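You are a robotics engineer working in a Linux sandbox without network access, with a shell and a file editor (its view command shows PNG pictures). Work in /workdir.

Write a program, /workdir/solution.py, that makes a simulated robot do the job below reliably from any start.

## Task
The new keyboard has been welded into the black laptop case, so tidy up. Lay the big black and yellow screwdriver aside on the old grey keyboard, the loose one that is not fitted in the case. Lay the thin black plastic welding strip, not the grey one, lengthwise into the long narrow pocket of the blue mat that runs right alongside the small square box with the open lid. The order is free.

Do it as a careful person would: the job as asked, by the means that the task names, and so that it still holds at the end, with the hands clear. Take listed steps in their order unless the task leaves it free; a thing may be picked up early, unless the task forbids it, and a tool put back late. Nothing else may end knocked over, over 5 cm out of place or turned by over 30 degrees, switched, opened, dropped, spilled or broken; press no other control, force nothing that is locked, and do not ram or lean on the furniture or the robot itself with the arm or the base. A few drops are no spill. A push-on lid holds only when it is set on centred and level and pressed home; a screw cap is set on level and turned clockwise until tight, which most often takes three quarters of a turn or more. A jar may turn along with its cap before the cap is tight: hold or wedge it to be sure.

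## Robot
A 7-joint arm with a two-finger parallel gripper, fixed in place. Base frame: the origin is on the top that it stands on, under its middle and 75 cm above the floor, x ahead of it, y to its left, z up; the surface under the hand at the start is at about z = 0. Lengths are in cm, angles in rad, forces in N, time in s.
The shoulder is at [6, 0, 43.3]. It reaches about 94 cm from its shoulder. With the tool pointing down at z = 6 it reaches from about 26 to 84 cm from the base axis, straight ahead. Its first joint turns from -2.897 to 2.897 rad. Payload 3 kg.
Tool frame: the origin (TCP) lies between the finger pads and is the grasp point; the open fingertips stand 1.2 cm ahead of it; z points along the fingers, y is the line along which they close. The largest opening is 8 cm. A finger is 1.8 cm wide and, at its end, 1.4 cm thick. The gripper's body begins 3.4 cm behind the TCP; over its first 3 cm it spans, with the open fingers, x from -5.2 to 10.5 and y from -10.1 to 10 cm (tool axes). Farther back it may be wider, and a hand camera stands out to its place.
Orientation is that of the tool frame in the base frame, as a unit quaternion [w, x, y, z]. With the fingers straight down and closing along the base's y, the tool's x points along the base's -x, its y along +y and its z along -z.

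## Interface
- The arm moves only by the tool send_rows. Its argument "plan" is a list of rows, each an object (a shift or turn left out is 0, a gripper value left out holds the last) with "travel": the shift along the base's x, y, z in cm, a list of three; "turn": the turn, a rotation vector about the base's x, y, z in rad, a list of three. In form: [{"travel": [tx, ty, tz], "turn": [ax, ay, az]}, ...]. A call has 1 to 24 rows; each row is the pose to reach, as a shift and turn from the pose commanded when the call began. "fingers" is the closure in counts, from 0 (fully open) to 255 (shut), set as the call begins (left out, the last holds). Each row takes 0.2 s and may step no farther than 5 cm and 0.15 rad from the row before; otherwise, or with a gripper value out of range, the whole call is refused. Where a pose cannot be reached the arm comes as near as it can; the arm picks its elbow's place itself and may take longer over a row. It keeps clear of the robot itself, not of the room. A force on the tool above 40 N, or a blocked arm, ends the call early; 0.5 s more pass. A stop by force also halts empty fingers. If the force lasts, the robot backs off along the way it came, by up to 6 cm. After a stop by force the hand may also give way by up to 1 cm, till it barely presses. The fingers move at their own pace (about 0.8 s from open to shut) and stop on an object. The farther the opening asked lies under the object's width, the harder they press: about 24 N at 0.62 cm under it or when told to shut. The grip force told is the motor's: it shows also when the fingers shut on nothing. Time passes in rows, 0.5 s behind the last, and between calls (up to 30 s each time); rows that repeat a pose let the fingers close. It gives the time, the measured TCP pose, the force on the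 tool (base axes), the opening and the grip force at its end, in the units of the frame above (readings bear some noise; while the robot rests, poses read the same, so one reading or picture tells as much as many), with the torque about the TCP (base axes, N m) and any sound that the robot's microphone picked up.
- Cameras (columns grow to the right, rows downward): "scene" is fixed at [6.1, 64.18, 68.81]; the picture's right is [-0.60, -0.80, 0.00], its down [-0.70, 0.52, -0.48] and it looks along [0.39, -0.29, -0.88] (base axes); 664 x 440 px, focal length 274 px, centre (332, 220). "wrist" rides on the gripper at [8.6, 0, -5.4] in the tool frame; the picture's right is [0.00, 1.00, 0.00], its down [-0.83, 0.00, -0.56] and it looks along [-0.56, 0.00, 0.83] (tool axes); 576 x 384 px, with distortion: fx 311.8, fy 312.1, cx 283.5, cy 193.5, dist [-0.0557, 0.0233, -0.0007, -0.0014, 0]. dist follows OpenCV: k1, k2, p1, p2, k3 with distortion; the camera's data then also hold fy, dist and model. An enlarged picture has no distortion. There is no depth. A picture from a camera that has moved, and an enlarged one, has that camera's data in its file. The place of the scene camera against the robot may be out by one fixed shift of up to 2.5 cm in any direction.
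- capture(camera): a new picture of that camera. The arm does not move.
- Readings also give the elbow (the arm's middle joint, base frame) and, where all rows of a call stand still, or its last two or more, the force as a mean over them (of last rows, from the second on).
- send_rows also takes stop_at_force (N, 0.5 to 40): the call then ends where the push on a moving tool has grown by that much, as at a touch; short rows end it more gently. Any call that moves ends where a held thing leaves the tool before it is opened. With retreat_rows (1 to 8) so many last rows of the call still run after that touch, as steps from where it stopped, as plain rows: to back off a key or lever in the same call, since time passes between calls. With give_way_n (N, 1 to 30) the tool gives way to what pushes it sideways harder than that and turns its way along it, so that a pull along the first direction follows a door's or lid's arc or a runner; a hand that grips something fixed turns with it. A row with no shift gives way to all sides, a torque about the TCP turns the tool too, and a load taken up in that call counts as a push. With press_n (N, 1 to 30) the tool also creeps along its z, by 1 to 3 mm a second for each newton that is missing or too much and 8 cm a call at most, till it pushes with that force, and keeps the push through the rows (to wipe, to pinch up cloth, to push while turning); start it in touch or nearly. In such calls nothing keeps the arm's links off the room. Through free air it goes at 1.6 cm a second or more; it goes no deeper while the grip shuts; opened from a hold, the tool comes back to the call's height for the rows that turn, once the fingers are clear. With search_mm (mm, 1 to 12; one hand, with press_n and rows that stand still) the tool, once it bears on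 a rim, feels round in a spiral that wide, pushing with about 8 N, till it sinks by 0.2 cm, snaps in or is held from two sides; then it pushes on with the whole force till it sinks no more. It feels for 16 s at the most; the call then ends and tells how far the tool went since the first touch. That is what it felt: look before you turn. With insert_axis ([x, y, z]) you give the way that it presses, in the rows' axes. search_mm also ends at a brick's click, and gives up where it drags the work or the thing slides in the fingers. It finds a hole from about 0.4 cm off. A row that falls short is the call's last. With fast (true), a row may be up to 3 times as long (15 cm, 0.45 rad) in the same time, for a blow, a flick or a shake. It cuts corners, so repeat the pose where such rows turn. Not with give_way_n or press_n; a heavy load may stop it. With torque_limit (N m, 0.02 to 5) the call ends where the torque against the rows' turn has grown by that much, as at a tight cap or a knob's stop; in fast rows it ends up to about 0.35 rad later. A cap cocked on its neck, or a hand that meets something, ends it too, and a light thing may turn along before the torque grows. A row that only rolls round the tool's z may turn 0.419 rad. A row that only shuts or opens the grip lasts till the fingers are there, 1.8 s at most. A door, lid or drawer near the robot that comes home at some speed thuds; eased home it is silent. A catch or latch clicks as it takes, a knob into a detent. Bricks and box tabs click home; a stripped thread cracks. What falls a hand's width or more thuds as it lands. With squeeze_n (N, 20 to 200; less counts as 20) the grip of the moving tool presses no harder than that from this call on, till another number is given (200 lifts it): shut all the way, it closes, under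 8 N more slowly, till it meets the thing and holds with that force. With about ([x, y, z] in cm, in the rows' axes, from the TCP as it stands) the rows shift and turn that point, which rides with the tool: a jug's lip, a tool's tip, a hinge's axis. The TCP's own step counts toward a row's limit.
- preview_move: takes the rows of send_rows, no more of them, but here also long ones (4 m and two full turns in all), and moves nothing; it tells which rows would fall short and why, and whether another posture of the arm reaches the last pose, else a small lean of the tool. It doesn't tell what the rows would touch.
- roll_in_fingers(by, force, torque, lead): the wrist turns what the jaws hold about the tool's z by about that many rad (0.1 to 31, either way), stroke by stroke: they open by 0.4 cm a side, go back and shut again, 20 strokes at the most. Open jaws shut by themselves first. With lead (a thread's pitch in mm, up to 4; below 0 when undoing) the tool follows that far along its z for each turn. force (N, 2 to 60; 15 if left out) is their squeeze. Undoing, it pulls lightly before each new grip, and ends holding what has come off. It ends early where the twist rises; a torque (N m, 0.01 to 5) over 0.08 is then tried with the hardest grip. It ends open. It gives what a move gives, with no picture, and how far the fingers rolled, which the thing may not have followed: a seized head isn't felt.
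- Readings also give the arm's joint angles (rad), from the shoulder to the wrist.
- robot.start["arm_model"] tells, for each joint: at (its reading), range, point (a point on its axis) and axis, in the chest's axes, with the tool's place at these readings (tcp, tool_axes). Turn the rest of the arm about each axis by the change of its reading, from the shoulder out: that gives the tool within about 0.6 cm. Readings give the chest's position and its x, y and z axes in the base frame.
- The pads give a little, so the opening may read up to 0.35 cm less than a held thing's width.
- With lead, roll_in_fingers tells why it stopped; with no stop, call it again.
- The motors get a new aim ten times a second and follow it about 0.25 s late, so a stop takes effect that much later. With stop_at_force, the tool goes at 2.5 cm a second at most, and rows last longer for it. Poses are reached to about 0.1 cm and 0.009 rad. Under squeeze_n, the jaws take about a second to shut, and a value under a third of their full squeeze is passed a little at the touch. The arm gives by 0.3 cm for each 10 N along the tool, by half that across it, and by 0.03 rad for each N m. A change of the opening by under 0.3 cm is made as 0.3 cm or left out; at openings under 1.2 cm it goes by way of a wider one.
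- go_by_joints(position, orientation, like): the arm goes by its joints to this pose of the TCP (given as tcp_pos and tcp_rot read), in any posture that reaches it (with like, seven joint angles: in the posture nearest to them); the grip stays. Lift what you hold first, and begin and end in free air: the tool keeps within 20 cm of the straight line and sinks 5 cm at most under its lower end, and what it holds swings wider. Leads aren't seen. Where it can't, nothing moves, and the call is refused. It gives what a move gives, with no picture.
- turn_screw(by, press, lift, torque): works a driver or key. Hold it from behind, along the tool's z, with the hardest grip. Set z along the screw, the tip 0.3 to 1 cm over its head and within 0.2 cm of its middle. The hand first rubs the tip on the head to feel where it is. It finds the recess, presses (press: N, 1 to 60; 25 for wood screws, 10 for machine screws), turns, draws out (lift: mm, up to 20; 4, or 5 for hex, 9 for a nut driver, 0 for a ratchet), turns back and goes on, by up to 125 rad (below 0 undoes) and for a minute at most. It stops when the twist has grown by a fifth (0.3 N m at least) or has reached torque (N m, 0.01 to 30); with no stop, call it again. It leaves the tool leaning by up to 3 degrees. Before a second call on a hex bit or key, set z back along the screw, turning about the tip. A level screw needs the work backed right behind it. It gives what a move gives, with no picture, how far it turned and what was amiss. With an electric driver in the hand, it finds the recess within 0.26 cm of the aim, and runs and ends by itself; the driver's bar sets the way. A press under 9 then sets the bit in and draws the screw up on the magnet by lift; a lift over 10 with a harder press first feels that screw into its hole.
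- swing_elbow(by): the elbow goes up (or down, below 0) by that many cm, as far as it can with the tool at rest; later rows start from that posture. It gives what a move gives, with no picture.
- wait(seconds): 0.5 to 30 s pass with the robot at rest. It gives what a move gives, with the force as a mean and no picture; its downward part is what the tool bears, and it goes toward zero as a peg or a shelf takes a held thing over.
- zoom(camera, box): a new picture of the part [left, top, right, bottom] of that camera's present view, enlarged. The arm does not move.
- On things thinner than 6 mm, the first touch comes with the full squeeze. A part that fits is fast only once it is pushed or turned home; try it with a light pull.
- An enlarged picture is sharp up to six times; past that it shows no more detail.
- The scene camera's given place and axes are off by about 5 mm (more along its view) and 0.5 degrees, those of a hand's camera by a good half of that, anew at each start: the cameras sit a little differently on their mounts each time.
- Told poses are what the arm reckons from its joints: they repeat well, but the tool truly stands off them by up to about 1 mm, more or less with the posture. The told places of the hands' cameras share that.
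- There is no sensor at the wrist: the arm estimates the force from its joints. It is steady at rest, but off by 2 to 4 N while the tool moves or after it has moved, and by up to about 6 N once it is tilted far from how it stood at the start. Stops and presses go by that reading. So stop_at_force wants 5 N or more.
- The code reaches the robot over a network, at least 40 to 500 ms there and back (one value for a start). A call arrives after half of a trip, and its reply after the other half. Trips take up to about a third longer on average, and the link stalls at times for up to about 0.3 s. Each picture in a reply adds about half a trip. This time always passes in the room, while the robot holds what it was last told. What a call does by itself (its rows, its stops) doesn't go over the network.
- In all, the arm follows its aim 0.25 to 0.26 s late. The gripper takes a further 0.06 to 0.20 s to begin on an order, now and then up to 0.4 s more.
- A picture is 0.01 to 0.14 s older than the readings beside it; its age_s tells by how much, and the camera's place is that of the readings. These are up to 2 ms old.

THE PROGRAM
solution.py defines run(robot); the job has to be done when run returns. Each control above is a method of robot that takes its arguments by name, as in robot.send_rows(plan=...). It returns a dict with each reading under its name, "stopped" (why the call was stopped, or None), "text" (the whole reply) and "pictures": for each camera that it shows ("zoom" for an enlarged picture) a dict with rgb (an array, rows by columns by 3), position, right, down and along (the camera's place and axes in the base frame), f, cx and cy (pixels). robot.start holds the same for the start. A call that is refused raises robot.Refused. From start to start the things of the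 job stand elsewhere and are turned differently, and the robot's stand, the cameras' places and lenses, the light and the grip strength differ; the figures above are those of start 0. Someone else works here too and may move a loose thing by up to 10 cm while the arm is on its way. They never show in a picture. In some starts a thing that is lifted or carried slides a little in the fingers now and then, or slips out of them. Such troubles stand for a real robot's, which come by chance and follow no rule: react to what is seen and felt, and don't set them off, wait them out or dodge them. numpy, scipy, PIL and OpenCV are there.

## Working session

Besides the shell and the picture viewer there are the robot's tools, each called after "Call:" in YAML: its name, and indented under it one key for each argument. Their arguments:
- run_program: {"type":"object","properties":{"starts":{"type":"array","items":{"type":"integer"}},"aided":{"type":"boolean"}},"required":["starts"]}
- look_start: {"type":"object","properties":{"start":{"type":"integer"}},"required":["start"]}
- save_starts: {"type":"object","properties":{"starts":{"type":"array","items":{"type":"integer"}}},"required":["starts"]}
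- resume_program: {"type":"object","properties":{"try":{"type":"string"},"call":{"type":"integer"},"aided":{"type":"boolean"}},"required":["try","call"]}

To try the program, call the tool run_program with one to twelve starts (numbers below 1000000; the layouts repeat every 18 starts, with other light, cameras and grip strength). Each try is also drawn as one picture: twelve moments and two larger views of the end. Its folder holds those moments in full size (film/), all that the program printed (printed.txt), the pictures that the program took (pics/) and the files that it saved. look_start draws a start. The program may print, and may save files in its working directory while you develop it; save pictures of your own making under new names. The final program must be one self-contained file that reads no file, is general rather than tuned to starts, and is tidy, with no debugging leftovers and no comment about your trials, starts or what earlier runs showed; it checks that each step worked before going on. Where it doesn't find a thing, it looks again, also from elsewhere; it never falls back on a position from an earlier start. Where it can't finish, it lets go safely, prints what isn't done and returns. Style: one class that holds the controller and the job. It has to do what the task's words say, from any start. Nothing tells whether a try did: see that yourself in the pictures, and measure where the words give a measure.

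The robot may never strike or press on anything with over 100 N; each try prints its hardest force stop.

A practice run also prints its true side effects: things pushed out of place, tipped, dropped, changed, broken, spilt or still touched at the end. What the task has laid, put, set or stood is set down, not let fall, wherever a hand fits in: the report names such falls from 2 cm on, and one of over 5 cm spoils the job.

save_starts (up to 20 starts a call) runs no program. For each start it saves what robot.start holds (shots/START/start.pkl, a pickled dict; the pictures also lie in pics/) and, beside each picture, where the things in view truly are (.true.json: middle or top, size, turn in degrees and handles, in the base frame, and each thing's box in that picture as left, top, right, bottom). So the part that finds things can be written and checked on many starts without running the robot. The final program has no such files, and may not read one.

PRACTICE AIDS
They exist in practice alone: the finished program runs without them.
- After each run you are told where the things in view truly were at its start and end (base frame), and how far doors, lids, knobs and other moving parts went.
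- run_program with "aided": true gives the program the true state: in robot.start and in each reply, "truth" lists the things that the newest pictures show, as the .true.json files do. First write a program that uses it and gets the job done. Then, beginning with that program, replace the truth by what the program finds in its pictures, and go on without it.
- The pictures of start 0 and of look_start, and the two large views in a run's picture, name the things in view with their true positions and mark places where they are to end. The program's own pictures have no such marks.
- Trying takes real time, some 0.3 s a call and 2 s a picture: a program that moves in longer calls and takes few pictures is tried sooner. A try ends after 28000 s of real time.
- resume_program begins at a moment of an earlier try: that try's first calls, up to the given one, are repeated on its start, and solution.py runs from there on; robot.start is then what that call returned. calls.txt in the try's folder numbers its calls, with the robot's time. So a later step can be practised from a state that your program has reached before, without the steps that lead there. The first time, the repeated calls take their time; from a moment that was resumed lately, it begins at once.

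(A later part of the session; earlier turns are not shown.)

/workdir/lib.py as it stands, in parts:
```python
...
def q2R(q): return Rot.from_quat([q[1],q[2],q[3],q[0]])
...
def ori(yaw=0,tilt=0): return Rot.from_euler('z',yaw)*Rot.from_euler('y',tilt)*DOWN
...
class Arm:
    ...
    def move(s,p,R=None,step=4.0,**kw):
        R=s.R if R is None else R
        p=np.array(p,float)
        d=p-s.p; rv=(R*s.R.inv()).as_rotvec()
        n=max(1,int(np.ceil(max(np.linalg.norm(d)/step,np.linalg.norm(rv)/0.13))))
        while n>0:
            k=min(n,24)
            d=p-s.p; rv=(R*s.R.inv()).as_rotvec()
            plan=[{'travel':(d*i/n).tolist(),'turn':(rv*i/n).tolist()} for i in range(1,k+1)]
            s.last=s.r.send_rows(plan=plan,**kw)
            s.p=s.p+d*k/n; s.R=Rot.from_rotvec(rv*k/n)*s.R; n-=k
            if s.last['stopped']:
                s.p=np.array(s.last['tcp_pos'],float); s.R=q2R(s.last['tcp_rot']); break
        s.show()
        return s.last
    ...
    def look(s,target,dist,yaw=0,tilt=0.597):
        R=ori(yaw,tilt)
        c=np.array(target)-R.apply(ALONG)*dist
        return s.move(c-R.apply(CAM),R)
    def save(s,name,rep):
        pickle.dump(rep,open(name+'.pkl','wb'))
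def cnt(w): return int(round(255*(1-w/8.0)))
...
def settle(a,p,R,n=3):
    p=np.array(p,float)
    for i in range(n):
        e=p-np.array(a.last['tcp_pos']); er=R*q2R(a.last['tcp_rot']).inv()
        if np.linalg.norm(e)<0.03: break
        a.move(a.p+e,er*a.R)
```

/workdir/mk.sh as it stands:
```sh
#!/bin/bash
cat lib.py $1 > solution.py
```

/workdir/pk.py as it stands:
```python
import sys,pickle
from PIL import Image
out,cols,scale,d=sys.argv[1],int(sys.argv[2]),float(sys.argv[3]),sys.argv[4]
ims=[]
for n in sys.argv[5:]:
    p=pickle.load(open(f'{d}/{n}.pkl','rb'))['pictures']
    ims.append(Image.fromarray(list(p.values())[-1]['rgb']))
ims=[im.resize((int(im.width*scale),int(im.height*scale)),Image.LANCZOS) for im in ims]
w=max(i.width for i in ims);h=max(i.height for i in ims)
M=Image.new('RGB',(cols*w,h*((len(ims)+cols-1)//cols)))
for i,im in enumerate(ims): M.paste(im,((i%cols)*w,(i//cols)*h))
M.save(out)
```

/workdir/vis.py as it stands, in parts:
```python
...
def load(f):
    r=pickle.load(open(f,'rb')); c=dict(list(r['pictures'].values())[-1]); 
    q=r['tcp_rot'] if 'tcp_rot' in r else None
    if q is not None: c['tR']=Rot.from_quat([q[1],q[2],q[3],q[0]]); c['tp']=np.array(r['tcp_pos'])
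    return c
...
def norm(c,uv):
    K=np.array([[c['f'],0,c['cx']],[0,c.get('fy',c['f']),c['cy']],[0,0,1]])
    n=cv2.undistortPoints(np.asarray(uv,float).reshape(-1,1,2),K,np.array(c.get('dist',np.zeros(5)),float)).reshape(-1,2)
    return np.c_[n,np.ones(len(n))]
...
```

View /workdir/pics/a.png

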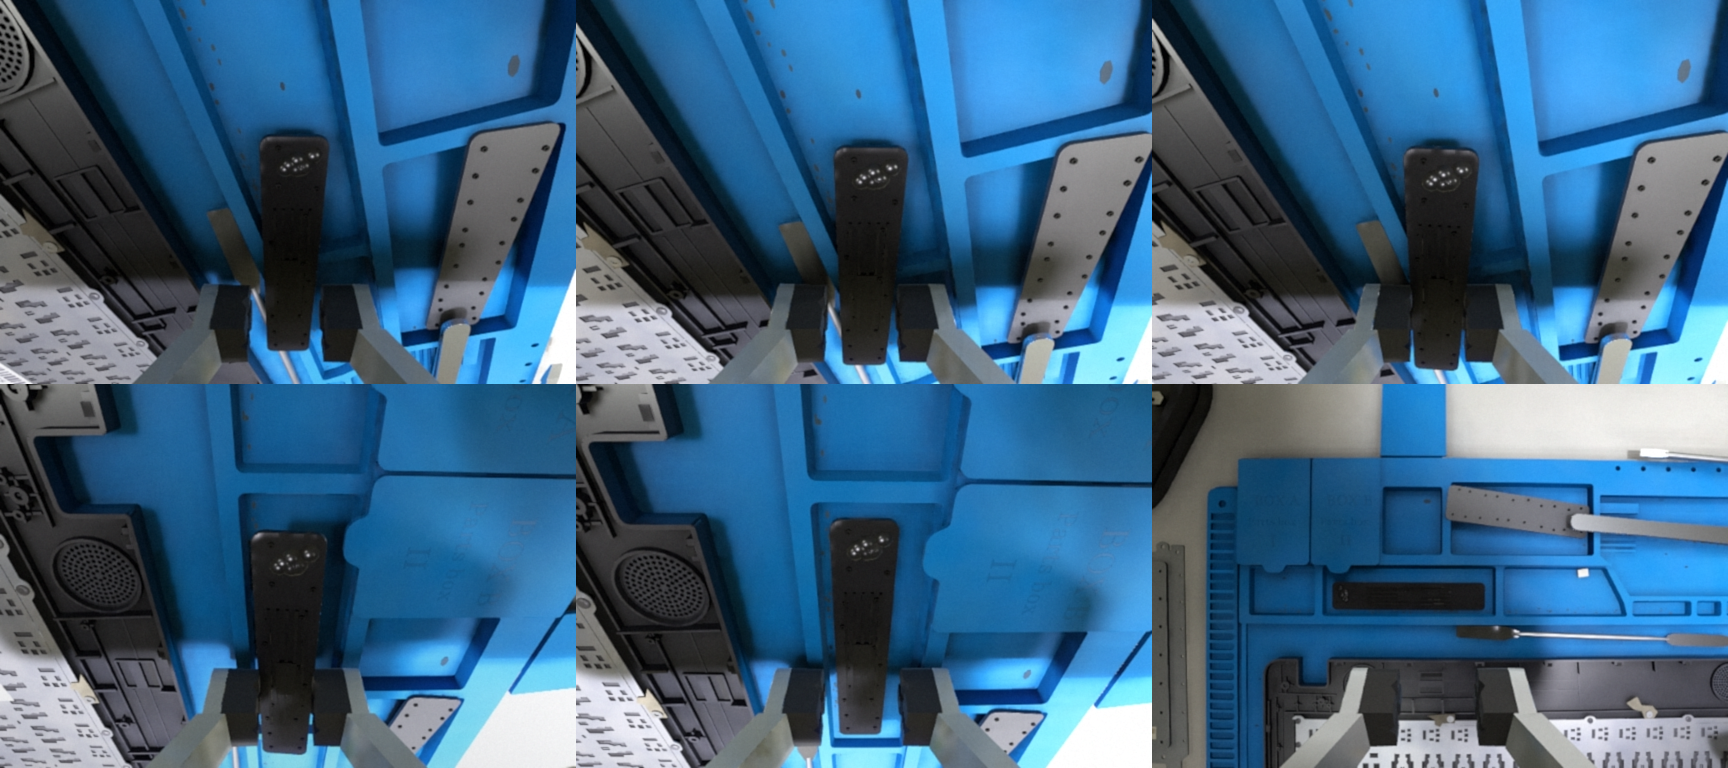

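```bash
cd /workdir; cat > e6.py <<'E'
N={'S':'black plastic strip','D':'big flat screwdriver','K':'old laptop keyboard','P':'long mat pocket'}
def run(robot):
    a=Arm(robot); a.show=lambda:None
    T={}; allT={}
    def upd(r,name):
        for t in r['truth']:
            o=allT.get(t['name']); c=t.get('centre',t.get('top'))
            if o is not None:
                oc=o.get('centre',o.get('top'))
                if np.linalg.norm(np.array(oc)-c)>0.35: print(name,r['time_s'],t['name'],c,t.get('yaw'),t.get('tilt'),'w',r['width'])
            allT[t['name']]=t
        for k,n in N.items():
            if n in allT: T[k]=allT[n]
    def cp(name,box=None,cam='wrist'):
        r=robot.capture(camera=cam) if box is None else robot.zoom(camera=cam,box=box)
        a.save(name,r); upd(r,name)
    def mv(*x,**k):
        r=a.move(*x,**k)
        if r['stopped'] and 'as much as was asked' not in r['stopped']: print('STOP',r['time_s'],r['stopped'])
        if 'sound' in r['text']: print(r['time_s'],[l for l in r['text'].split('\n') if 'sound' in l])
    def u(d): return np.array([math.cos(math.radians(d)),math.sin(math.radians(d))])
    upd(robot.start,'start'); a.save('start',robot.start)
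    P=np.array(T['P']['top'][:2])
    a.look([P[0]+9,P[1]+9,0],40); cp('over')
    K=np.array(T['K']['centre'][:2]); az=math.atan2(K[1],K[0])
    a.look([*K,0],38,yaw=az); cp('kb')
    D=np.array(T['D']['centre'][:2]); a.look([*D,0],28); cp('sd')
    D=np.array(T['D']['centre'][:2]); y=T['D']['yaw']+180
    mv([*(D+u(y)*4.5),14],ori(math.radians(y)),fingers=cnt(6)); cp('sd_hover')
    D=np.array(T['D']['centre'][:2]); y=T['D']['yaw']+180
    mv([*(D+u(y)*4.5),7],ori(math.radians(y))); cp('sd_hover2')
    mv([*(D+u(y)*4.5),T['D']['centre'][2]+0.6],step=1,stop_at_force=8)
    mv(a.p,fingers=255); mv(a.p); cp('sd_grip')
    mv(a.p+[0,0,10],step=2); cp('sd_lift')
    K=np.array(T['K']['centre'][:2]); y=(T['K']['yaw']+90)%180-90
    mv([*(K+u(y)*4.5),22],ori(math.radians(y)),step=3); cp('sd_over')
    K=np.array(T['K']['centre'][:2]); y=(T['K']['yaw']+90)%180-90
    mv([*(K+u(y)*4.5),5],ori(math.radians(y)),step=3); cp('sd_low')
    mv([*(K+u(y)*4.5),1.5],step=0.5,stop_at_force=5)
    mv(a.p,fingers=cnt(5)); mv(a.p+[0,0,15],step=2,fingers=cnt(5)); mv(a.p,fingers=0)
    a.look([*K,0],38,yaw=az); cp('kb_end'); cp('scene2',cam='scene')
    a.look([P[0]-1,P[1]+3,0],22); cp('close'); cp('closez',[144,96,432,288])
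    S=np.array(T['S']['centre'][:2])+[0.15,0]; y=T['S']['yaw']%180; R=ori(math.radians(y))
    mv([*(S+0.5*u(y)),8],R,fingers=cnt(2.3)); cp('s_hi')
    S=np.array(T['S']['centre'][:2])+[0.15,0]; y=T['S']['yaw']%180; R=ori(math.radians(y))
    g=[*(S+0.5*u(y)),T['S']['centre'][2]+1.8]
    mv(g,R); settle(a,g,R,2); cp('s_hover')
    mv(a.p-[0,0,1.2],step=0.1,stop_at_force=5); print('touch',a.p.round(2))
    mv(a.p-[0,0,0.12]); mv(a.p,fingers=255,squeeze_n=20); mv(a.p); cp('s_grip'); print('w',a.last['width'])
    mv(a.p+[0,0,1.0],step=0.3); cp('s_lift')
    g=[P[0]+0.3,P[1]+0.5,a.p[2]]; R=ori(math.pi/2)
    mv(g,R,step=1); settle(a,g,R,1); cp('s_over')
    mv(a.p-[0,0,1.4],step=0.1,stop_at_force=5); cp('s_down')
    mv(a.p,fingers=cnt(2.5)); mv(a.p+[0,0,10]); mv(a.p,fingers=0)
    a.look([P[0]-1,P[1]+3,0],22); cp('end')
E
./mk.sh e6.py
```

```text
(no output)
```

Call:
run_program:
  starts: [1,2,3,4,5,10]
  aided: true

```text
start 1: the program crashed; ended at 21 s after 16 calls; force stops 0; side effects: screwdriver is still touched; picture: runs/008_start1/film.png
truly, at the start (base frame, cm): big flat screwdriver middle [53.7, 4.0, 2.0], turned -115.0 degrees; old laptop keyboard middle [28.7, 40.2, 0.3], turned 170.0 degrees; black plastic strip middle [37.8, 3.2, 0.7], turned 74.0 degrees; long mat pocket top [36.7, -2.7, 0.2], turned 90.0 degrees; keyboard flat lead end middle [48.0, 18.6, 3.3], turned to -0.0 degrees (shut -25.0, open 150.0); new laptop keyboard middle [49.8, 5.7, 0.6], turned 90.0 degrees; laptop top case middle [52.9, 6.0, 0.6], turned 90.0 degrees; silicone repair mat middle [44.3, 6.7, 0.4], turned 90.0 degrees; keyboard flat lead middle [53.3, 20.4, 2.8], turned to -0.1 degrees (shut -25.0, open 150.0); steel pry tool middle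 [39.6, 9.4, 0.4], turned 88.0 degrees; tweezers arm middle [33.0, 14.6, 1.1], turned to -0.0 degrees (shut 0.0, open 3.0); steel tweezers middle [33.0, 15.1, 0.6], turned 86.0 degrees; grey plastic strip middle [31.8, 4.2, 0.6], turned 83.0 degrees; second parts box lid middle [32.0, -6.6, 0.9], turned to -0.0 degrees (shut 0.0, open 186.0); small screwdriver middle [28.9, 19.5, 1.7], turned -96.0 degrees; pliers middle [55.1, 32.3, 0.8], turned 2.0 degrees
truly, at the end (base frame, cm): big flat screwdriver middle [53.8, 4.0, 12.0], turned -115.0 degrees; old laptop keyboard middle [28.7, 40.2, 0.3], turned 170.0 degrees; black plastic strip middle [37.8, 3.2, 0.7], turned 74.0 degrees; long mat pocket top [36.7, -2.7, 0.2], turned 90.0 degrees; laptop top case middle [53.0, 6.0, 0.6], turned 90.0 degrees; new laptop keyboard middle [49.8, 5.7, 0.6], turned 90.0 degrees; keyboard flat lead middle [53.3, 20.4, 2.8], turned to -0.3 degrees (shut -25.0, open 150.0); keyboard flat lead end middle [48.0, 18.6, 3.3], turned to -0.0 degrees (shut -25.0, open 150.0); silicone repair mat middle [44.3, 6.7, 0.4], turned 90.0 degrees; steel pry tool middle [39.6, 9.4, 0.4], turned 88.0 degrees; tweezers arm middle [33.0, 14.6, 1.1], turned to -0.0 degrees (shut 0.0, open 3.0); pliers middle [55.1, 32.3, 0.8], turned 2.0 degrees; steel tweezers middle [33.0, 15.1, 0.6], turned 86.0 degrees; grey plastic strip middle [31.8, 4.2, 0.6], turned 83.0 degrees; green soldering iron middle [53.9, -20.0, 1.4], turned 108.0 degrees; second parts box lid middle [32.0, -6.6, 0.9], turned to -0.0 degrees (shut 0.0, open 186.0)
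truly, parts that move: keyboard flat lead end turns from -25 (shut) to 150 (open) degrees: -0 at the start, -0 to -0 on the way, -0 at the end; keyboard flat lead turns from -25 (shut) to 150 (open) degrees: -0.1 at the start, -0.3 to -0.1 on the way, -0.3 at the end; tweezers arm turns from 0 (shut) to 3 (open) degrees: -0 at the start, -0 to -0 on the way, -0 at the end; second parts box lid turns from 0 (shut) to 186 (open) degrees: -0 at the start, -0 to -0 on the way, -0 at the end; first parts box lid turns from 0 (shut) to 186 (open) degrees: -0 at the start, -0 to -0 on the way, -0 at the end; thermometer switch turns from -12 (shut) to 12 (open) degrees: -12 at the start, -12 to -12 on the way, -12 at the end
Traceback (most recent call last):
  File "solution.py", line 85, in run
    mv(a.p+[0,0,10],step=2); cp('sd_lift')
                             ~~^^^^^^^^^^^
  File "solution.py", line 67, in cp
    a.save(name,r); upd(r,name)
                    ~~~^^^^^^^^
  File "solution.py", line 61, in upd
    if np.linalg.norm(np.array(oc)-c)>0.35: print(name,r['time_s'],t['name'],c,t.get('yaw'),t.get('tilt'),'w',r['width'])
                                                       ~^^^^^^^^^^
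KeyError: 'time_s'

start 2: the program crashed; ended at 6 s after 4 calls; force stops 0; side effects: none; picture: runs/008_start2/film.png
truly, at the start (base frame, cm): big flat screwdriver middle [53.7, 9.0, 2.0], turned -115.0 degrees; old laptop keyboard middle [43.5, 49.1, 0.3], turned -178.0 degrees; black plastic strip middle [37.8, 8.2, 0.7], turned 74.0 degrees; long mat pocket top [36.7, 2.3, 0.2], turned 90.0 degrees; small screwdriver middle [28.9, 24.5, 1.7], turned -96.0 degrees; magnifying glass middle [20.0, 22.0, 0.9], turned 95.0 degrees; tweezers arm middle [33.0, 19.6, 1.1], turned to -0.0 degrees (shut 0.0, open 3.0); steel tweezers middle [33.0, 20.1, 0.6], turned 86.0 degrees; keyboard flat lead end middle [48.0, 23.6, 3.3], turned to -0.0 degrees (shut -25.0, open 150.0); steel pry tool middle [39.6, 14.4, 0.4], turned 88.0 degrees; sponge middle [30.0, 61.0, 1.6]; grey plastic strip middle [31.8, 9.2, 0.6], turned 83.0 degrees; keyboard flat lead middle [53.3, 25.4, 2.8], turned to -0.1 degrees (shut -25.0, open 150.0); pliers middle [55.1, 37.3, 0.8], turned 2.0 degrees; silicone repair mat middle [44.3, 11.7, 0.4], turned 90.0 degrees; insulating tape middle [20.0, 63.0, 1.0], turned 90.0 degrees
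truly, at the end (base frame, cm): big flat screwdriver middle [53.7, 9.0, 2.0], turned -115.0 degrees; old laptop keyboard middle [43.5, 49.1, 0.3], turned -178.0 degrees; black plastic strip middle [37.8, 8.2, 0.7], turned 74.0 degrees; long mat pocket top [36.7, 2.3, 0.2], turned 90.0 degrees; thermometer switch middle [48.8, 65.3, 3.1], turned to -12.0 degrees (shut -12.0, open 12.0); tip thermometer middle [44.0, 63.0, 1.6], turned 90.0 degrees; sponge middle [30.0, 61.0, 1.6]; pliers middle [55.1, 37.3, 0.8], turned 2.0 degrees; keyboard flat lead middle [53.3, 25.4, 2.8], turned to -0.1 degrees (shut -25.0, open 150.0); keyboard flat lead end middle [48.0, 23.6, 3.3], turned to -0.0 degrees (shut -25.0, open 150.0); insulating tape middle [20.0, 63.0, 1.0], turned 90.0 degrees; memory module middle [37.0, 80.0, 0.6], turned 87.0 degrees; small screwdriver middle [28.9, 24.5, 1.7], turned -96.0 degrees; memory module middle [32.2, 80.0, 0.6], turned 90.0 degrees; memory module middle [27.4, 80.0, 0.6], turned 93.0 degrees; tweezers arm middle [33.0, 19.6, 1.1], turned to -0.0 degrees (shut 0.0, open 3.0)
truly, parts that move: tweezers arm turns from 0 (shut) to 3 (open) degrees: -0 at the start, -0 to -0 on the way, -0 at the end; keyboard flat lead end turns from -25 (shut) to 150 (open) degrees: -0 at the start, -0 to -0 on the way, -0 at the end; keyboard flat lead turns from -25 (shut) to 150 (open) degrees: -0.1 at the start, -0.1 to -0.1 on the way, -0.1 at the end; second parts box lid turns from 0 (shut) to 186 (open) degrees: -0 at the start, -0 to -0 on the way, -0 at the end; first parts box lid turns from 0 (shut) to 186 (open) degrees: -0 at the start, -0 to -0 on the way, -0 at the end; thermometer switch turns from -12 (shut) to 12 (open) degrees: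 -12 at the start, -12 to -12 on the way, -12 at the end
Traceback (most recent call last):
  File "solution.py", line 77, in run
    a.look([*K,0],38,yaw=az); cp('kb')
                              ~~^^^^^^
  File "solution.py", line 67, in cp
    a.save(name,r); upd(r,name)
                    ~~~^^^^^^^^
  File "solution.py", line 61, in upd
    if np.linalg.norm(np.array(oc)-c)>0.35: print(name,r['time_s'],t['name'],c,t.get('yaw'),t.get('tilt'),'w',r['width'])
                                                       ~^^^^^^^^^^
KeyError: 'time_s'

start 3: the program crashed; ended at 23 s after 16 calls; force stops 0; side effects: screwdriver is still touched; picture: runs/008_start3/film.png
truly, at the start (base frame, cm): big flat screwdriver middle [53.7, 4.0, 2.0], turned -115.0 degrees; old laptop keyboard middle [21.5, 39.7, 0.3], turned -176.0 degrees; black plastic strip middle [37.8, 3.2, 0.7], turned 74.0 degrees; long mat pocket top [36.7, -2.7, 0.2], turned 90.0 degrees; laptop top case middle [52.9, 6.0, 0.6], turned 90.0 degrees; new laptop keyboard middle [49.8, 5.7, 0.6], turned 90.0 degrees; keyboard flat lead end middle [48.0, 18.6, 3.3], turned to -0.0 degrees (shut -25.0, open 150.0); keyboard flat lead middle [53.3, 20.4, 2.8], turned to -0.1 degrees (shut -25.0, open 150.0); silicone repair mat middle [44.3, 6.7, 0.4], turned 90.0 degrees; steel pry tool middle [39.6, 9.4, 0.4], turned 88.0 degrees; grey plastic strip middle [31.8, 4.2, 0.6], turned 83.0 degrees; tweezers arm middle [33.0, 14.6, 1.1], turned to -0.0 degrees (shut 0.0, open 3.0); green soldering iron middle [53.9, -20.0, 1.4], turned 108.0 degrees; pliers middle [55.1, 32.3, 0.8], turned 2.0 degrees; second parts box lid middle [32.0, -6.6, 0.9], turned to -0.0 degrees (shut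 0.0, open 186.0); first parts box lid middle [32.0, -11.1, 0.9], turned to -0.0 degrees (shut 0.0, open 186.0)
truly, at the end (base frame, cm): big flat screwdriver middle [53.7, 4.0, 12.0], turned -115.0 degrees; old laptop keyboard middle [21.5, 39.7, 0.3], turned -176.0 degrees; black plastic strip middle [37.8, 3.2, 0.7], turned 74.0 degrees; long mat pocket top [36.7, -2.7, 0.2], turned 90.0 degrees; laptop top case middle [53.0, 6.0, 0.6], turned 90.0 degrees; new laptop keyboard middle [49.8, 5.7, 0.6], turned 90.0 degrees; keyboard flat lead middle [53.3, 20.4, 2.8], turned to -0.3 degrees (shut -25.0, open 150.0); keyboard flat lead end middle [48.0, 18.6, 3.3], turned to -0.0 degrees (shut -25.0, open 150.0); silicone repair mat middle [44.3, 6.7, 0.4], turned 90.0 degrees; steel pry tool middle [39.6, 9.4, 0.4], turned 88.0 degrees; tweezers arm middle [33.0, 14.6, 1.1], turned to -0.0 degrees (shut 0.0, open 3.0); pliers middle [55.1, 32.3, 0.8], turned 2.0 degrees; grey plastic strip middle [31.8, 4.2, 0.6], turned 83.0 degrees; green soldering iron middle [53.9, -20.0, 1.4], turned 108.0 degrees; second parts box lid middle [32.0, -6.6, 0.9], turned to -0.0 degrees (shut 0.0, open 186.0); small screwdriver middle [28.9, 19.5, 1.7], turned -96.0 degrees
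truly, parts that move: keyboard flat lead end turns from -25 (shut) to 150 (open) degrees: -0 at the start, -0 to -0 on the way, -0 at the end; keyboard flat lead turns from -25 (shut) to 150 (open) degrees: -0.1 at the start, -0.3 to -0.1 on the way, -0.3 at the end; tweezers arm turns from 0 (shut) to 3 (open) degrees: -0 at the start, -0 to -0 on the way, -0 at the end; second parts box lid turns from 0 (shut) to 186 (open) degrees: -0 at the start, -0 to -0 on the way, -0 at the end; first parts box lid turns from 0 (shut) to 186 (open) degrees: -0 at the start, -0 to -0 on the way, -0 at the end; thermometer switch turns from -12 (shut) to 12 (open) degrees: -12 at the start, -12 to -12 on the way, -12 at the end
Traceback (most recent call last):
  File "solution.py", line 85, in run
    mv(a.p+[0,0,10],step=2); cp('sd_lift')
                             ~~^^^^^^^^^^^
  File "solution.py", line 67, in cp
    a.save(name,r); upd(r,name)
                    ~~~^^^^^^^^
  File "solution.py", line 61, in upd
    if np.linalg.norm(np.array(oc)-c)>0.35: print(name,r['time_s'],t['name'],c,t.get('yaw'),t.get('tilt'),'w',r['width'])
                                                       ~^^^^^^^^^^
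KeyError: 'time_s'

start 4: the program crashed; ended at 7 s after 4 calls; force stops 0; side effects: none; picture: runs/008_start4/film.png
truly, at the start (base frame, cm): big flat screwdriver middle [53.7, 9.0, 2.0], turned -115.0 degrees; old laptop keyboard middle [47.0, 48.0, 0.3], turned 176.0 degrees; black plastic strip middle [37.8, 8.1, 0.7], turned 74.0 degrees; long mat pocket top [36.7, 2.3, 0.2], turned 90.0 degrees; sponge middle [30.0, 61.0, 1.6]; small screwdriver middle [28.9, 24.5, 1.7], turned -96.0 degrees; tip thermometer middle [44.0, 63.0, 1.6], turned 90.0 degrees; pliers middle [55.1, 37.2, 0.8], turned 2.0 degrees; keyboard flat lead end middle [48.0, 23.5, 3.3], turned to -0.0 degrees (shut -25.0, open 150.0); insulating tape middle [20.0, 63.0, 1.0], turned 90.0 degrees; magnifying glass middle [20.0, 22.0, 0.9], turned 95.0 degrees; thermometer switch middle [48.8, 65.3, 3.1], turned to -12.0 degrees (shut -12.0, open 12.0); tweezers arm middle [33.0, 19.6, 1.1], turned to -0.0 degrees (shut 0.0, open 3.0); steel tweezers middle [33.0, 20.1, 0.6], turned 86.0 degrees; keyboard flat lead middle [53.3, 25.3, 2.8], turned to -0.1 degrees (shut -25.0, open 150.0); steel pry tool middle [39.6, 14.4, 0.4], turned 88.0 degrees
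truly, at the end (base frame, cm): big flat screwdriver middle [53.7, 9.0, 2.0], turned -115.0 degrees; old laptop keyboard middle [47.0, 48.0, 0.3], turned 176.0 degrees; black plastic strip middle [37.8, 8.1, 0.7], turned 74.0 degrees; long mat pocket top [36.7, 2.3, 0.2], turned 90.0 degrees; thermometer switch middle [48.8, 65.3, 3.1], turned to -12.0 degrees (shut -12.0, open 12.0); tip thermometer middle [44.0, 63.0, 1.6], turned 90.0 degrees; pliers middle [55.1, 37.2, 0.8], turned 2.0 degrees; sponge middle [30.0, 61.0, 1.6]; keyboard flat lead middle [53.3, 25.3, 2.8], turned to -0.1 degrees (shut -25.0, open 150.0); keyboard flat lead end middle [48.0, 23.5, 3.3], turned to -0.0 degrees (shut -25.0, open 150.0); small screwdriver middle [28.9, 24.5, 1.7], turned -96.0 degrees; memory module middle [37.0, 80.0, 0.6], turned 87.0 degrees; insulating tape middle [20.0, 63.0, 1.0], turned 90.0 degrees; memory module middle [32.2, 80.0, 0.6], turned 90.0 degrees; tweezers arm middle [33.0, 19.6, 1.1], turned to -0.0 degrees (shut 0.0, open 3.0)
truly, parts that move: keyboard flat lead end turns from -25 (shut) to 150 (open) degrees: -0 at the start, -0 to -0 on the way, -0 at the end; thermometer switch turns from -12 (shut) to 12 (open) degrees: -12 at the start, -12 to -12 on the way, -12 at the end; tweezers arm turns from 0 (shut) to 3 (open) degrees: -0 at the start, -0 to -0 on the way, -0 at the end; keyboard flat lead turns from -25 (shut) to 150 (open) degrees: -0.1 at the start, -0.1 to -0.1 on the way, -0.1 at the end; second parts box lid turns from 0 (shut) to 186 (open) degrees: -0 at the start, -0 to -0 on the way, -0 at the end
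Traceback (most recent call last):
  File "solution.py", line 77, in run
    a.look([*K,0],38,yaw=az); cp('kb')
                              ~~^^^^^^
  File "solution.py", line 67, in cp
    a.save(name,r); upd(r,name)
                    ~~~^^^^^^^^
  File "solution.py", line 61, in upd
    if np.linalg.norm(np.array(oc)-c)>0.35: print(name,r['time_s'],t['name'],c,t.get('yaw'),t.get('tilt'),'w',r['width'])
                                                       ~^^^^^^^^^^
KeyError: 'time_s'

start 5: the program crashed; ended at 6 s after 4 calls; force stops 0; side effects: none; picture: runs/008_start5/film.png
truly, at the start (base frame, cm): big flat screwdriver middle [53.7, 9.0, 2.0], turned -115.0 degrees; old laptop keyboard middle [25.0, 46.3, 0.3], turned 13.0 degrees; black plastic strip middle [37.8, 8.1, 0.7], turned 74.0 degrees; long mat pocket top [36.7, 2.3, 0.2], turned 90.0 degrees; green soldering iron middle [53.9, -15.0, 1.4], turned 108.0 degrees; new laptop keyboard middle [49.8, 10.7, 0.6], turned 90.0 degrees; laptop top case middle [52.9, 11.0, 0.6], turned 90.0 degrees; steel bracket middle [41.5, -14.2, 0.1], turned 90.0 degrees; silicone repair mat middle [44.3, 11.7, 0.4], turned 90.0 degrees; second parts box lid middle [32.0, -1.6, 0.9], turned to -0.0 degrees (shut 0.0, open 186.0); first parts box lid middle [32.0, -6.1, 0.9], turned to -0.0 degrees (shut 0.0, open 186.0); steel pry tool middle [39.6, 14.4, 0.4], turned 88.0 degrees; grey plastic strip middle [31.8, 9.1, 0.6], turned 83.0 degrees; keyboard flat lead end middle [48.0, 23.5, 3.3], turned to -0.0 degrees (shut -25.0, open 150.0); third parts box lid middle [25.0, 2.5, 0.5], turned to 185.6 degrees (shut 0.0, open 186.0); soldering iron stand middle [27.0, -16.1,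 4.7], turned 63.0 degrees
truly, at the end (base frame, cm): big flat screwdriver middle [53.7, 9.0, 2.0], turned -115.0 degrees; old laptop keyboard middle [25.0, 46.3, 0.3], turned 13.0 degrees; black plastic strip middle [37.8, 8.1, 0.7], turned 74.0 degrees; long mat pocket top [36.7, 2.3, 0.2], turned 90.0 degrees; sponge middle [30.0, 61.0, 1.6]; insulating tape middle [20.0, 63.0, 1.0], turned 90.0 degrees; tip thermometer middle [44.0, 63.0, 1.6], turned 90.0 degrees; small screwdriver middle [28.9, 24.5, 1.7], turned -96.0 degrees; magnifying glass middle [20.0, 22.0, 0.9], turned 95.0 degrees; torch middle [18.0, 75.0, 2.2], turned 90.0 degrees; small wooden brush middle [0.0, 55.0, 0.4], turned 90.0 degrees; memory module middle [27.4, 80.0, 0.6], turned 93.0 degrees; pliers middle [55.1, 37.2, 0.8], turned 2.0 degrees; tweezers arm middle [33.0, 19.6, 1.1], turned to -0.0 degrees (shut 0.0, open 3.0); memory module middle [32.2, 80.0, 0.6], turned 90.0 degrees; steel tweezers middle [33.0, 20.1, 0.6], turned 86.0 degrees
truly, parts that move: second parts box lid turns from 0 (shut) to 186 (open) degrees: -0 at the start, -0 to -0 on the way, -0 at the end; first parts box lid turns from 0 (shut) to 186 (open) degrees: -0 at the start, -0 to -0 on the way, -0 at the end; keyboard flat lead end turns from -25 (shut) to 150 (open) degrees: -0 at the start, -0 to -0 on the way, -0 at the end; third parts box lid turns from 0 (shut) to 186 (open) degrees: 185.6 at the start, 185.6 to 185.6 on the way, 185.6 at the end; keyboard flat lead turns from -25 (shut) to 150 (open) degrees: -0.1 at the start, -0.1 to -0.1 on the way, -0.1 at the end; tweezers arm turns from 0 (shut) to 3 (open) degrees: -0 at the start, -0 to -0 on the way, -0 at the end
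Traceback (most recent call last):
  File "solution.py", line 77, in run
    a.look([*K,0],38,yaw=az); cp('kb')
                              ~~^^^^^^
  File "solution.py", line 67, in cp
    a.save(name,r); upd(r,name)
                    ~~~^^^^^^^^
  File "solution.py", line 61, in upd
    if np.linalg.norm(np.array(oc)-c)>0.35: print(name,r['time_s'],t['name'],c,t.get('yaw'),t.get('tilt'),'w',r['width'])
                                                       ~^^^^^^^^^^
KeyError: 'time_s'

start 10: the program crashed; ended at 23 s after 14 calls; force stops 0; side effects: screwdriver is still touched; picture: runs/008_start10/film.png
truly, at the start (base frame, cm): big flat screwdriver middle [53.7, 9.0, 2.0], turned -115.0 degrees; old laptop keyboard middle [55.6, 50.3, 0.3], turned -178.0 degrees; black plastic strip middle [37.8, 8.1, 0.7], turned 74.0 degrees; long mat pocket top [36.7, 2.3, 0.2], turned 90.0 degrees; sponge middle [30.0, 61.0, 1.6]; small screwdriver middle [28.9, 24.5, 1.7], turned -96.0 degrees; tip thermometer middle [44.0, 63.0, 1.6], turned 90.0 degrees; pliers middle [55.1, 37.2, 0.8], turned 2.0 degrees; keyboard flat lead end middle [48.0, 23.5, 3.3], turned to -0.0 degrees (shut -25.0, open 150.0); insulating tape middle [20.0, 63.0, 1.0], turned 90.0 degrees; magnifying glass middle [20.0, 22.0, 0.9], turned 95.0 degrees; tweezers arm middle [33.0, 19.6, 1.1], turned to -0.0 degrees (shut 0.0, open 3.0); thermometer switch middle [48.8, 65.3, 3.1], turned to -12.0 degrees (shut -12.0, open 12.0); steel tweezers middle [33.0, 20.1, 0.6], turned 86.0 degrees; keyboard flat lead middle [53.3, 25.3, 2.8], turned to -0.1 degrees (shut -25.0, open 150.0); steel pry tool middle [39.6, 14.4, 0.4], turned 88.0 degrees
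truly, at the end (base frame, cm): big flat screwdriver middle [55.0, 8.4, 2.0], turned -105.0 degrees; old laptop keyboard middle [55.6, 50.3, 0.3], turned -178.0 degrees; black plastic strip middle [37.8, 8.1, 0.7], turned 74.0 degrees; long mat pocket top [36.7, 2.3, 0.2], turned 90.0 degrees; laptop top case middle [53.0, 11.0, 0.6], turned 90.0 degrees; new laptop keyboard middle [49.8, 10.7, 0.6], turned 90.0 degrees; silicone repair mat middle [44.3, 11.7, 0.4], turned 90.0 degrees; steel pry tool middle [39.6, 14.4, 0.4], turned 88.0 degrees; green soldering iron middle [53.9, -15.0, 1.4], turned 108.0 degrees; steel bracket middle [41.5, -14.2, 0.1], turned 90.0 degrees; grey plastic strip middle [31.8, 9.2, 0.6], turned 83.0 degrees; second parts box lid middle [32.0, -1.6, 0.9], turned to -0.0 degrees (shut 0.0, open 186.0); first parts box lid middle [32.0, -6.1, 0.9], turned to -0.0 degrees (shut 0.0, open 186.0); tweezers arm middle [33.0, 19.6, 1.1], turned to -0.0 degrees (shut 0.0, open 3.0); third parts box lid middle [25.0, 2.5, 0.5], turned to 185.8 degrees (shut 0.0, open 186.0); small screwdriver middle [28.9, 24.5, 1.7], turned -96.0 degrees
truly, parts that move: keyboard flat lead end turns from -25 (shut) to 150 (open) degrees: -0 at the start, -0 to -0 on the way, -0 at the end; tweezers arm turns from 0 (shut) to 3 (open) degrees: -0 at the start, -0 to -0 on the way, -0 at the end; thermometer switch turns from -12 (shut) to 12 (open) degrees: -12 at the start, -12 to -12 on the way, -12 at the end; keyboard flat lead turns from -25 (shut) to 150 (open) degrees: -0.1 at the start, -0.3 to -0.1 on the way, -0.3 at the end; second parts box lid turns from 0 (shut) to 186 (open) degrees: -0 at the start, -0 to -0 on the way, -0 at the end; first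 parts box lid turns from 0 (shut) to 186 (open) degrees: -0 at the start, -0 to -0 on the way, -0 at the end; third parts box lid turns from 0 (shut) to 186 (open) degrees: 185.8 at the start, 185.8 to 185.8 on the way, 185.8 at the end
Traceback (most recent call last):
  File "solution.py", line 84, in run
    mv(a.p,fingers=255); mv(a.p); cp('sd_grip')
                                  ~~^^^^^^^^^^^
  File "solution.py", line 67, in cp
    a.save(name,r); upd(r,name)
                    ~~~^^^^^^^^
  File "solution.py", line 61, in upd
    if np.linalg.norm(np.array(oc)-c)>0.35: print(name,r['time_s'],t['name'],c,t.get('yaw'),t.get('tilt'),'w',r['width'])
                                                       ~^^^^^^^^^^
KeyError: 'time_s'
```

```bash
cd /workdir; sed -i "s/print(name,r\['time_s'\],t\['name'\],c,t.get('yaw'),t.get('tilt'),'w',r\['width'\])/print(name,a.last['time_s'],t['name'],c,t.get('yaw'),t.get('tilt'),'w',a.last['width'])/; s/if o is not None:/if o is not None and 'memory' not in t['name'] and 'card' not in t['name']:/" e6.py; ./mk.sh e6.py; python3 - <<'E'
import pickle
for n in 'over kb sd sd_hover sd_hover2 sd_grip'.split():
    r=pickle.load(open(f'runs/008_start10/{n}.pkl','rb'))
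    print(n,list(r),[(t['centre'],t['yaw'],t['tilt']) for t in r['truth'] if t['name']=='big flat screwdriver'])
E
cat runs/008_start10/calls.txt | tail -6; python3 pk.py pics/a.png 3 0.8 runs/008_start10 over kb sd sd_hover sd_hover2 sd_grip
```

```text
over ['stopped', 'text', 'taken', 'truth', 'pictures'] [([53.7, 9.0, 2.0], -115.0, 17)]
kb ['stopped', 'text', 'taken', 'truth', 'pictures'] [([53.7, 9.0, 2.0], -115.0, 17)]
sd ['stopped', 'text', 'taken', 'truth', 'pictures'] [([53.7, 9.0, 2.0], -115.0, 17)]
sd_hover ['stopped', 'text', 'taken', 'truth', 'pictures'] [([53.7, 9.0, 2.0], -115.0, 17)]
sd_hover2 ['stopped', 'text', 'taken', 'truth', 'pictures'] [([53.7, 9.0, 2.0], -115.0, 17)]
sd_grip ['stopped', 'text', 'taken', 'truth', 'pictures'] [([55.0, 8.4, 2.0], -105.0, 6)]
9 16.0 s send_rows
10 16.5 s capture
11 19.3 s send_rows
12 21.0 s send_rows
13 22.1 s send_rows
14 22.5 s capture
```

View /workdir/pics/a.png

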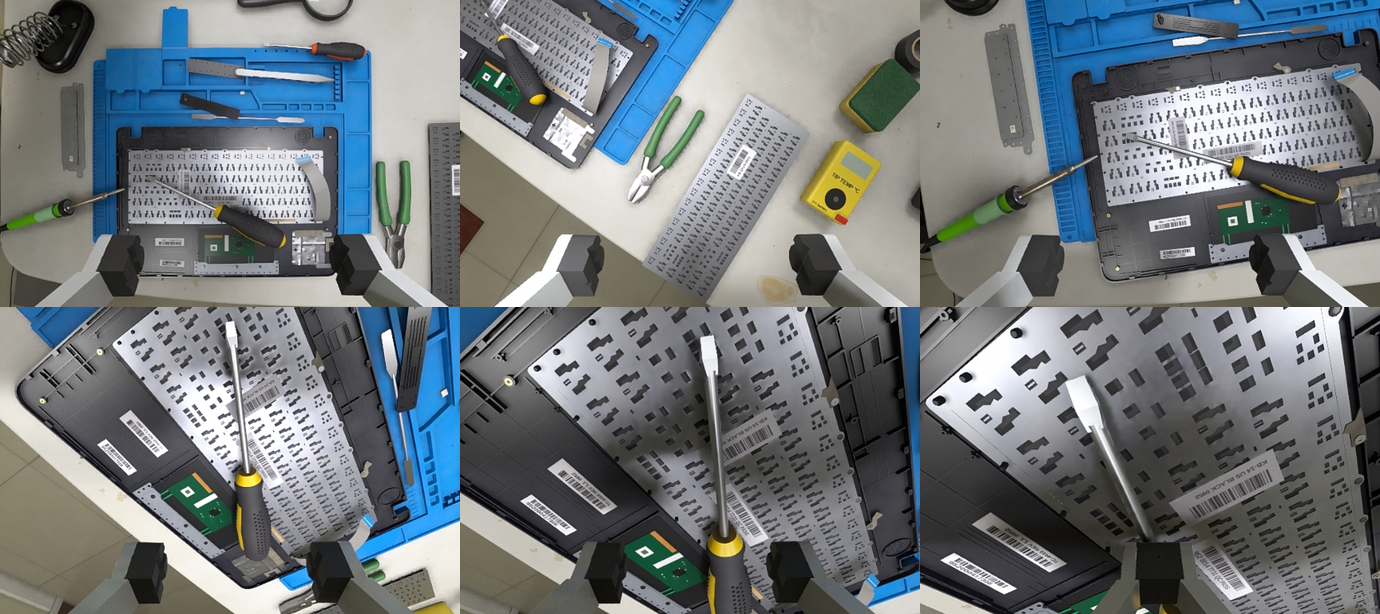

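```bash
cd /workdir; python3 - <<'E'
s=open('lib.py').read()
s=s.replace("""            if s.last['stopped']:
""","""            off=np.linalg.norm(s.p-s.last['tcp_pos'])>0.6 or (s.R*q2R(s.last['tcp_rot']).inv()).magnitude()>0.03
            if off and not s.last['stopped']: print('OFF',s.p.round(1),s.last['text'][:420].replace('\\n','|'))
            if s.last['stopped'] or off:
""")
open('lib.py','w').write(s)
E
./mk.sh e6.py
```

```text
(no output)
```

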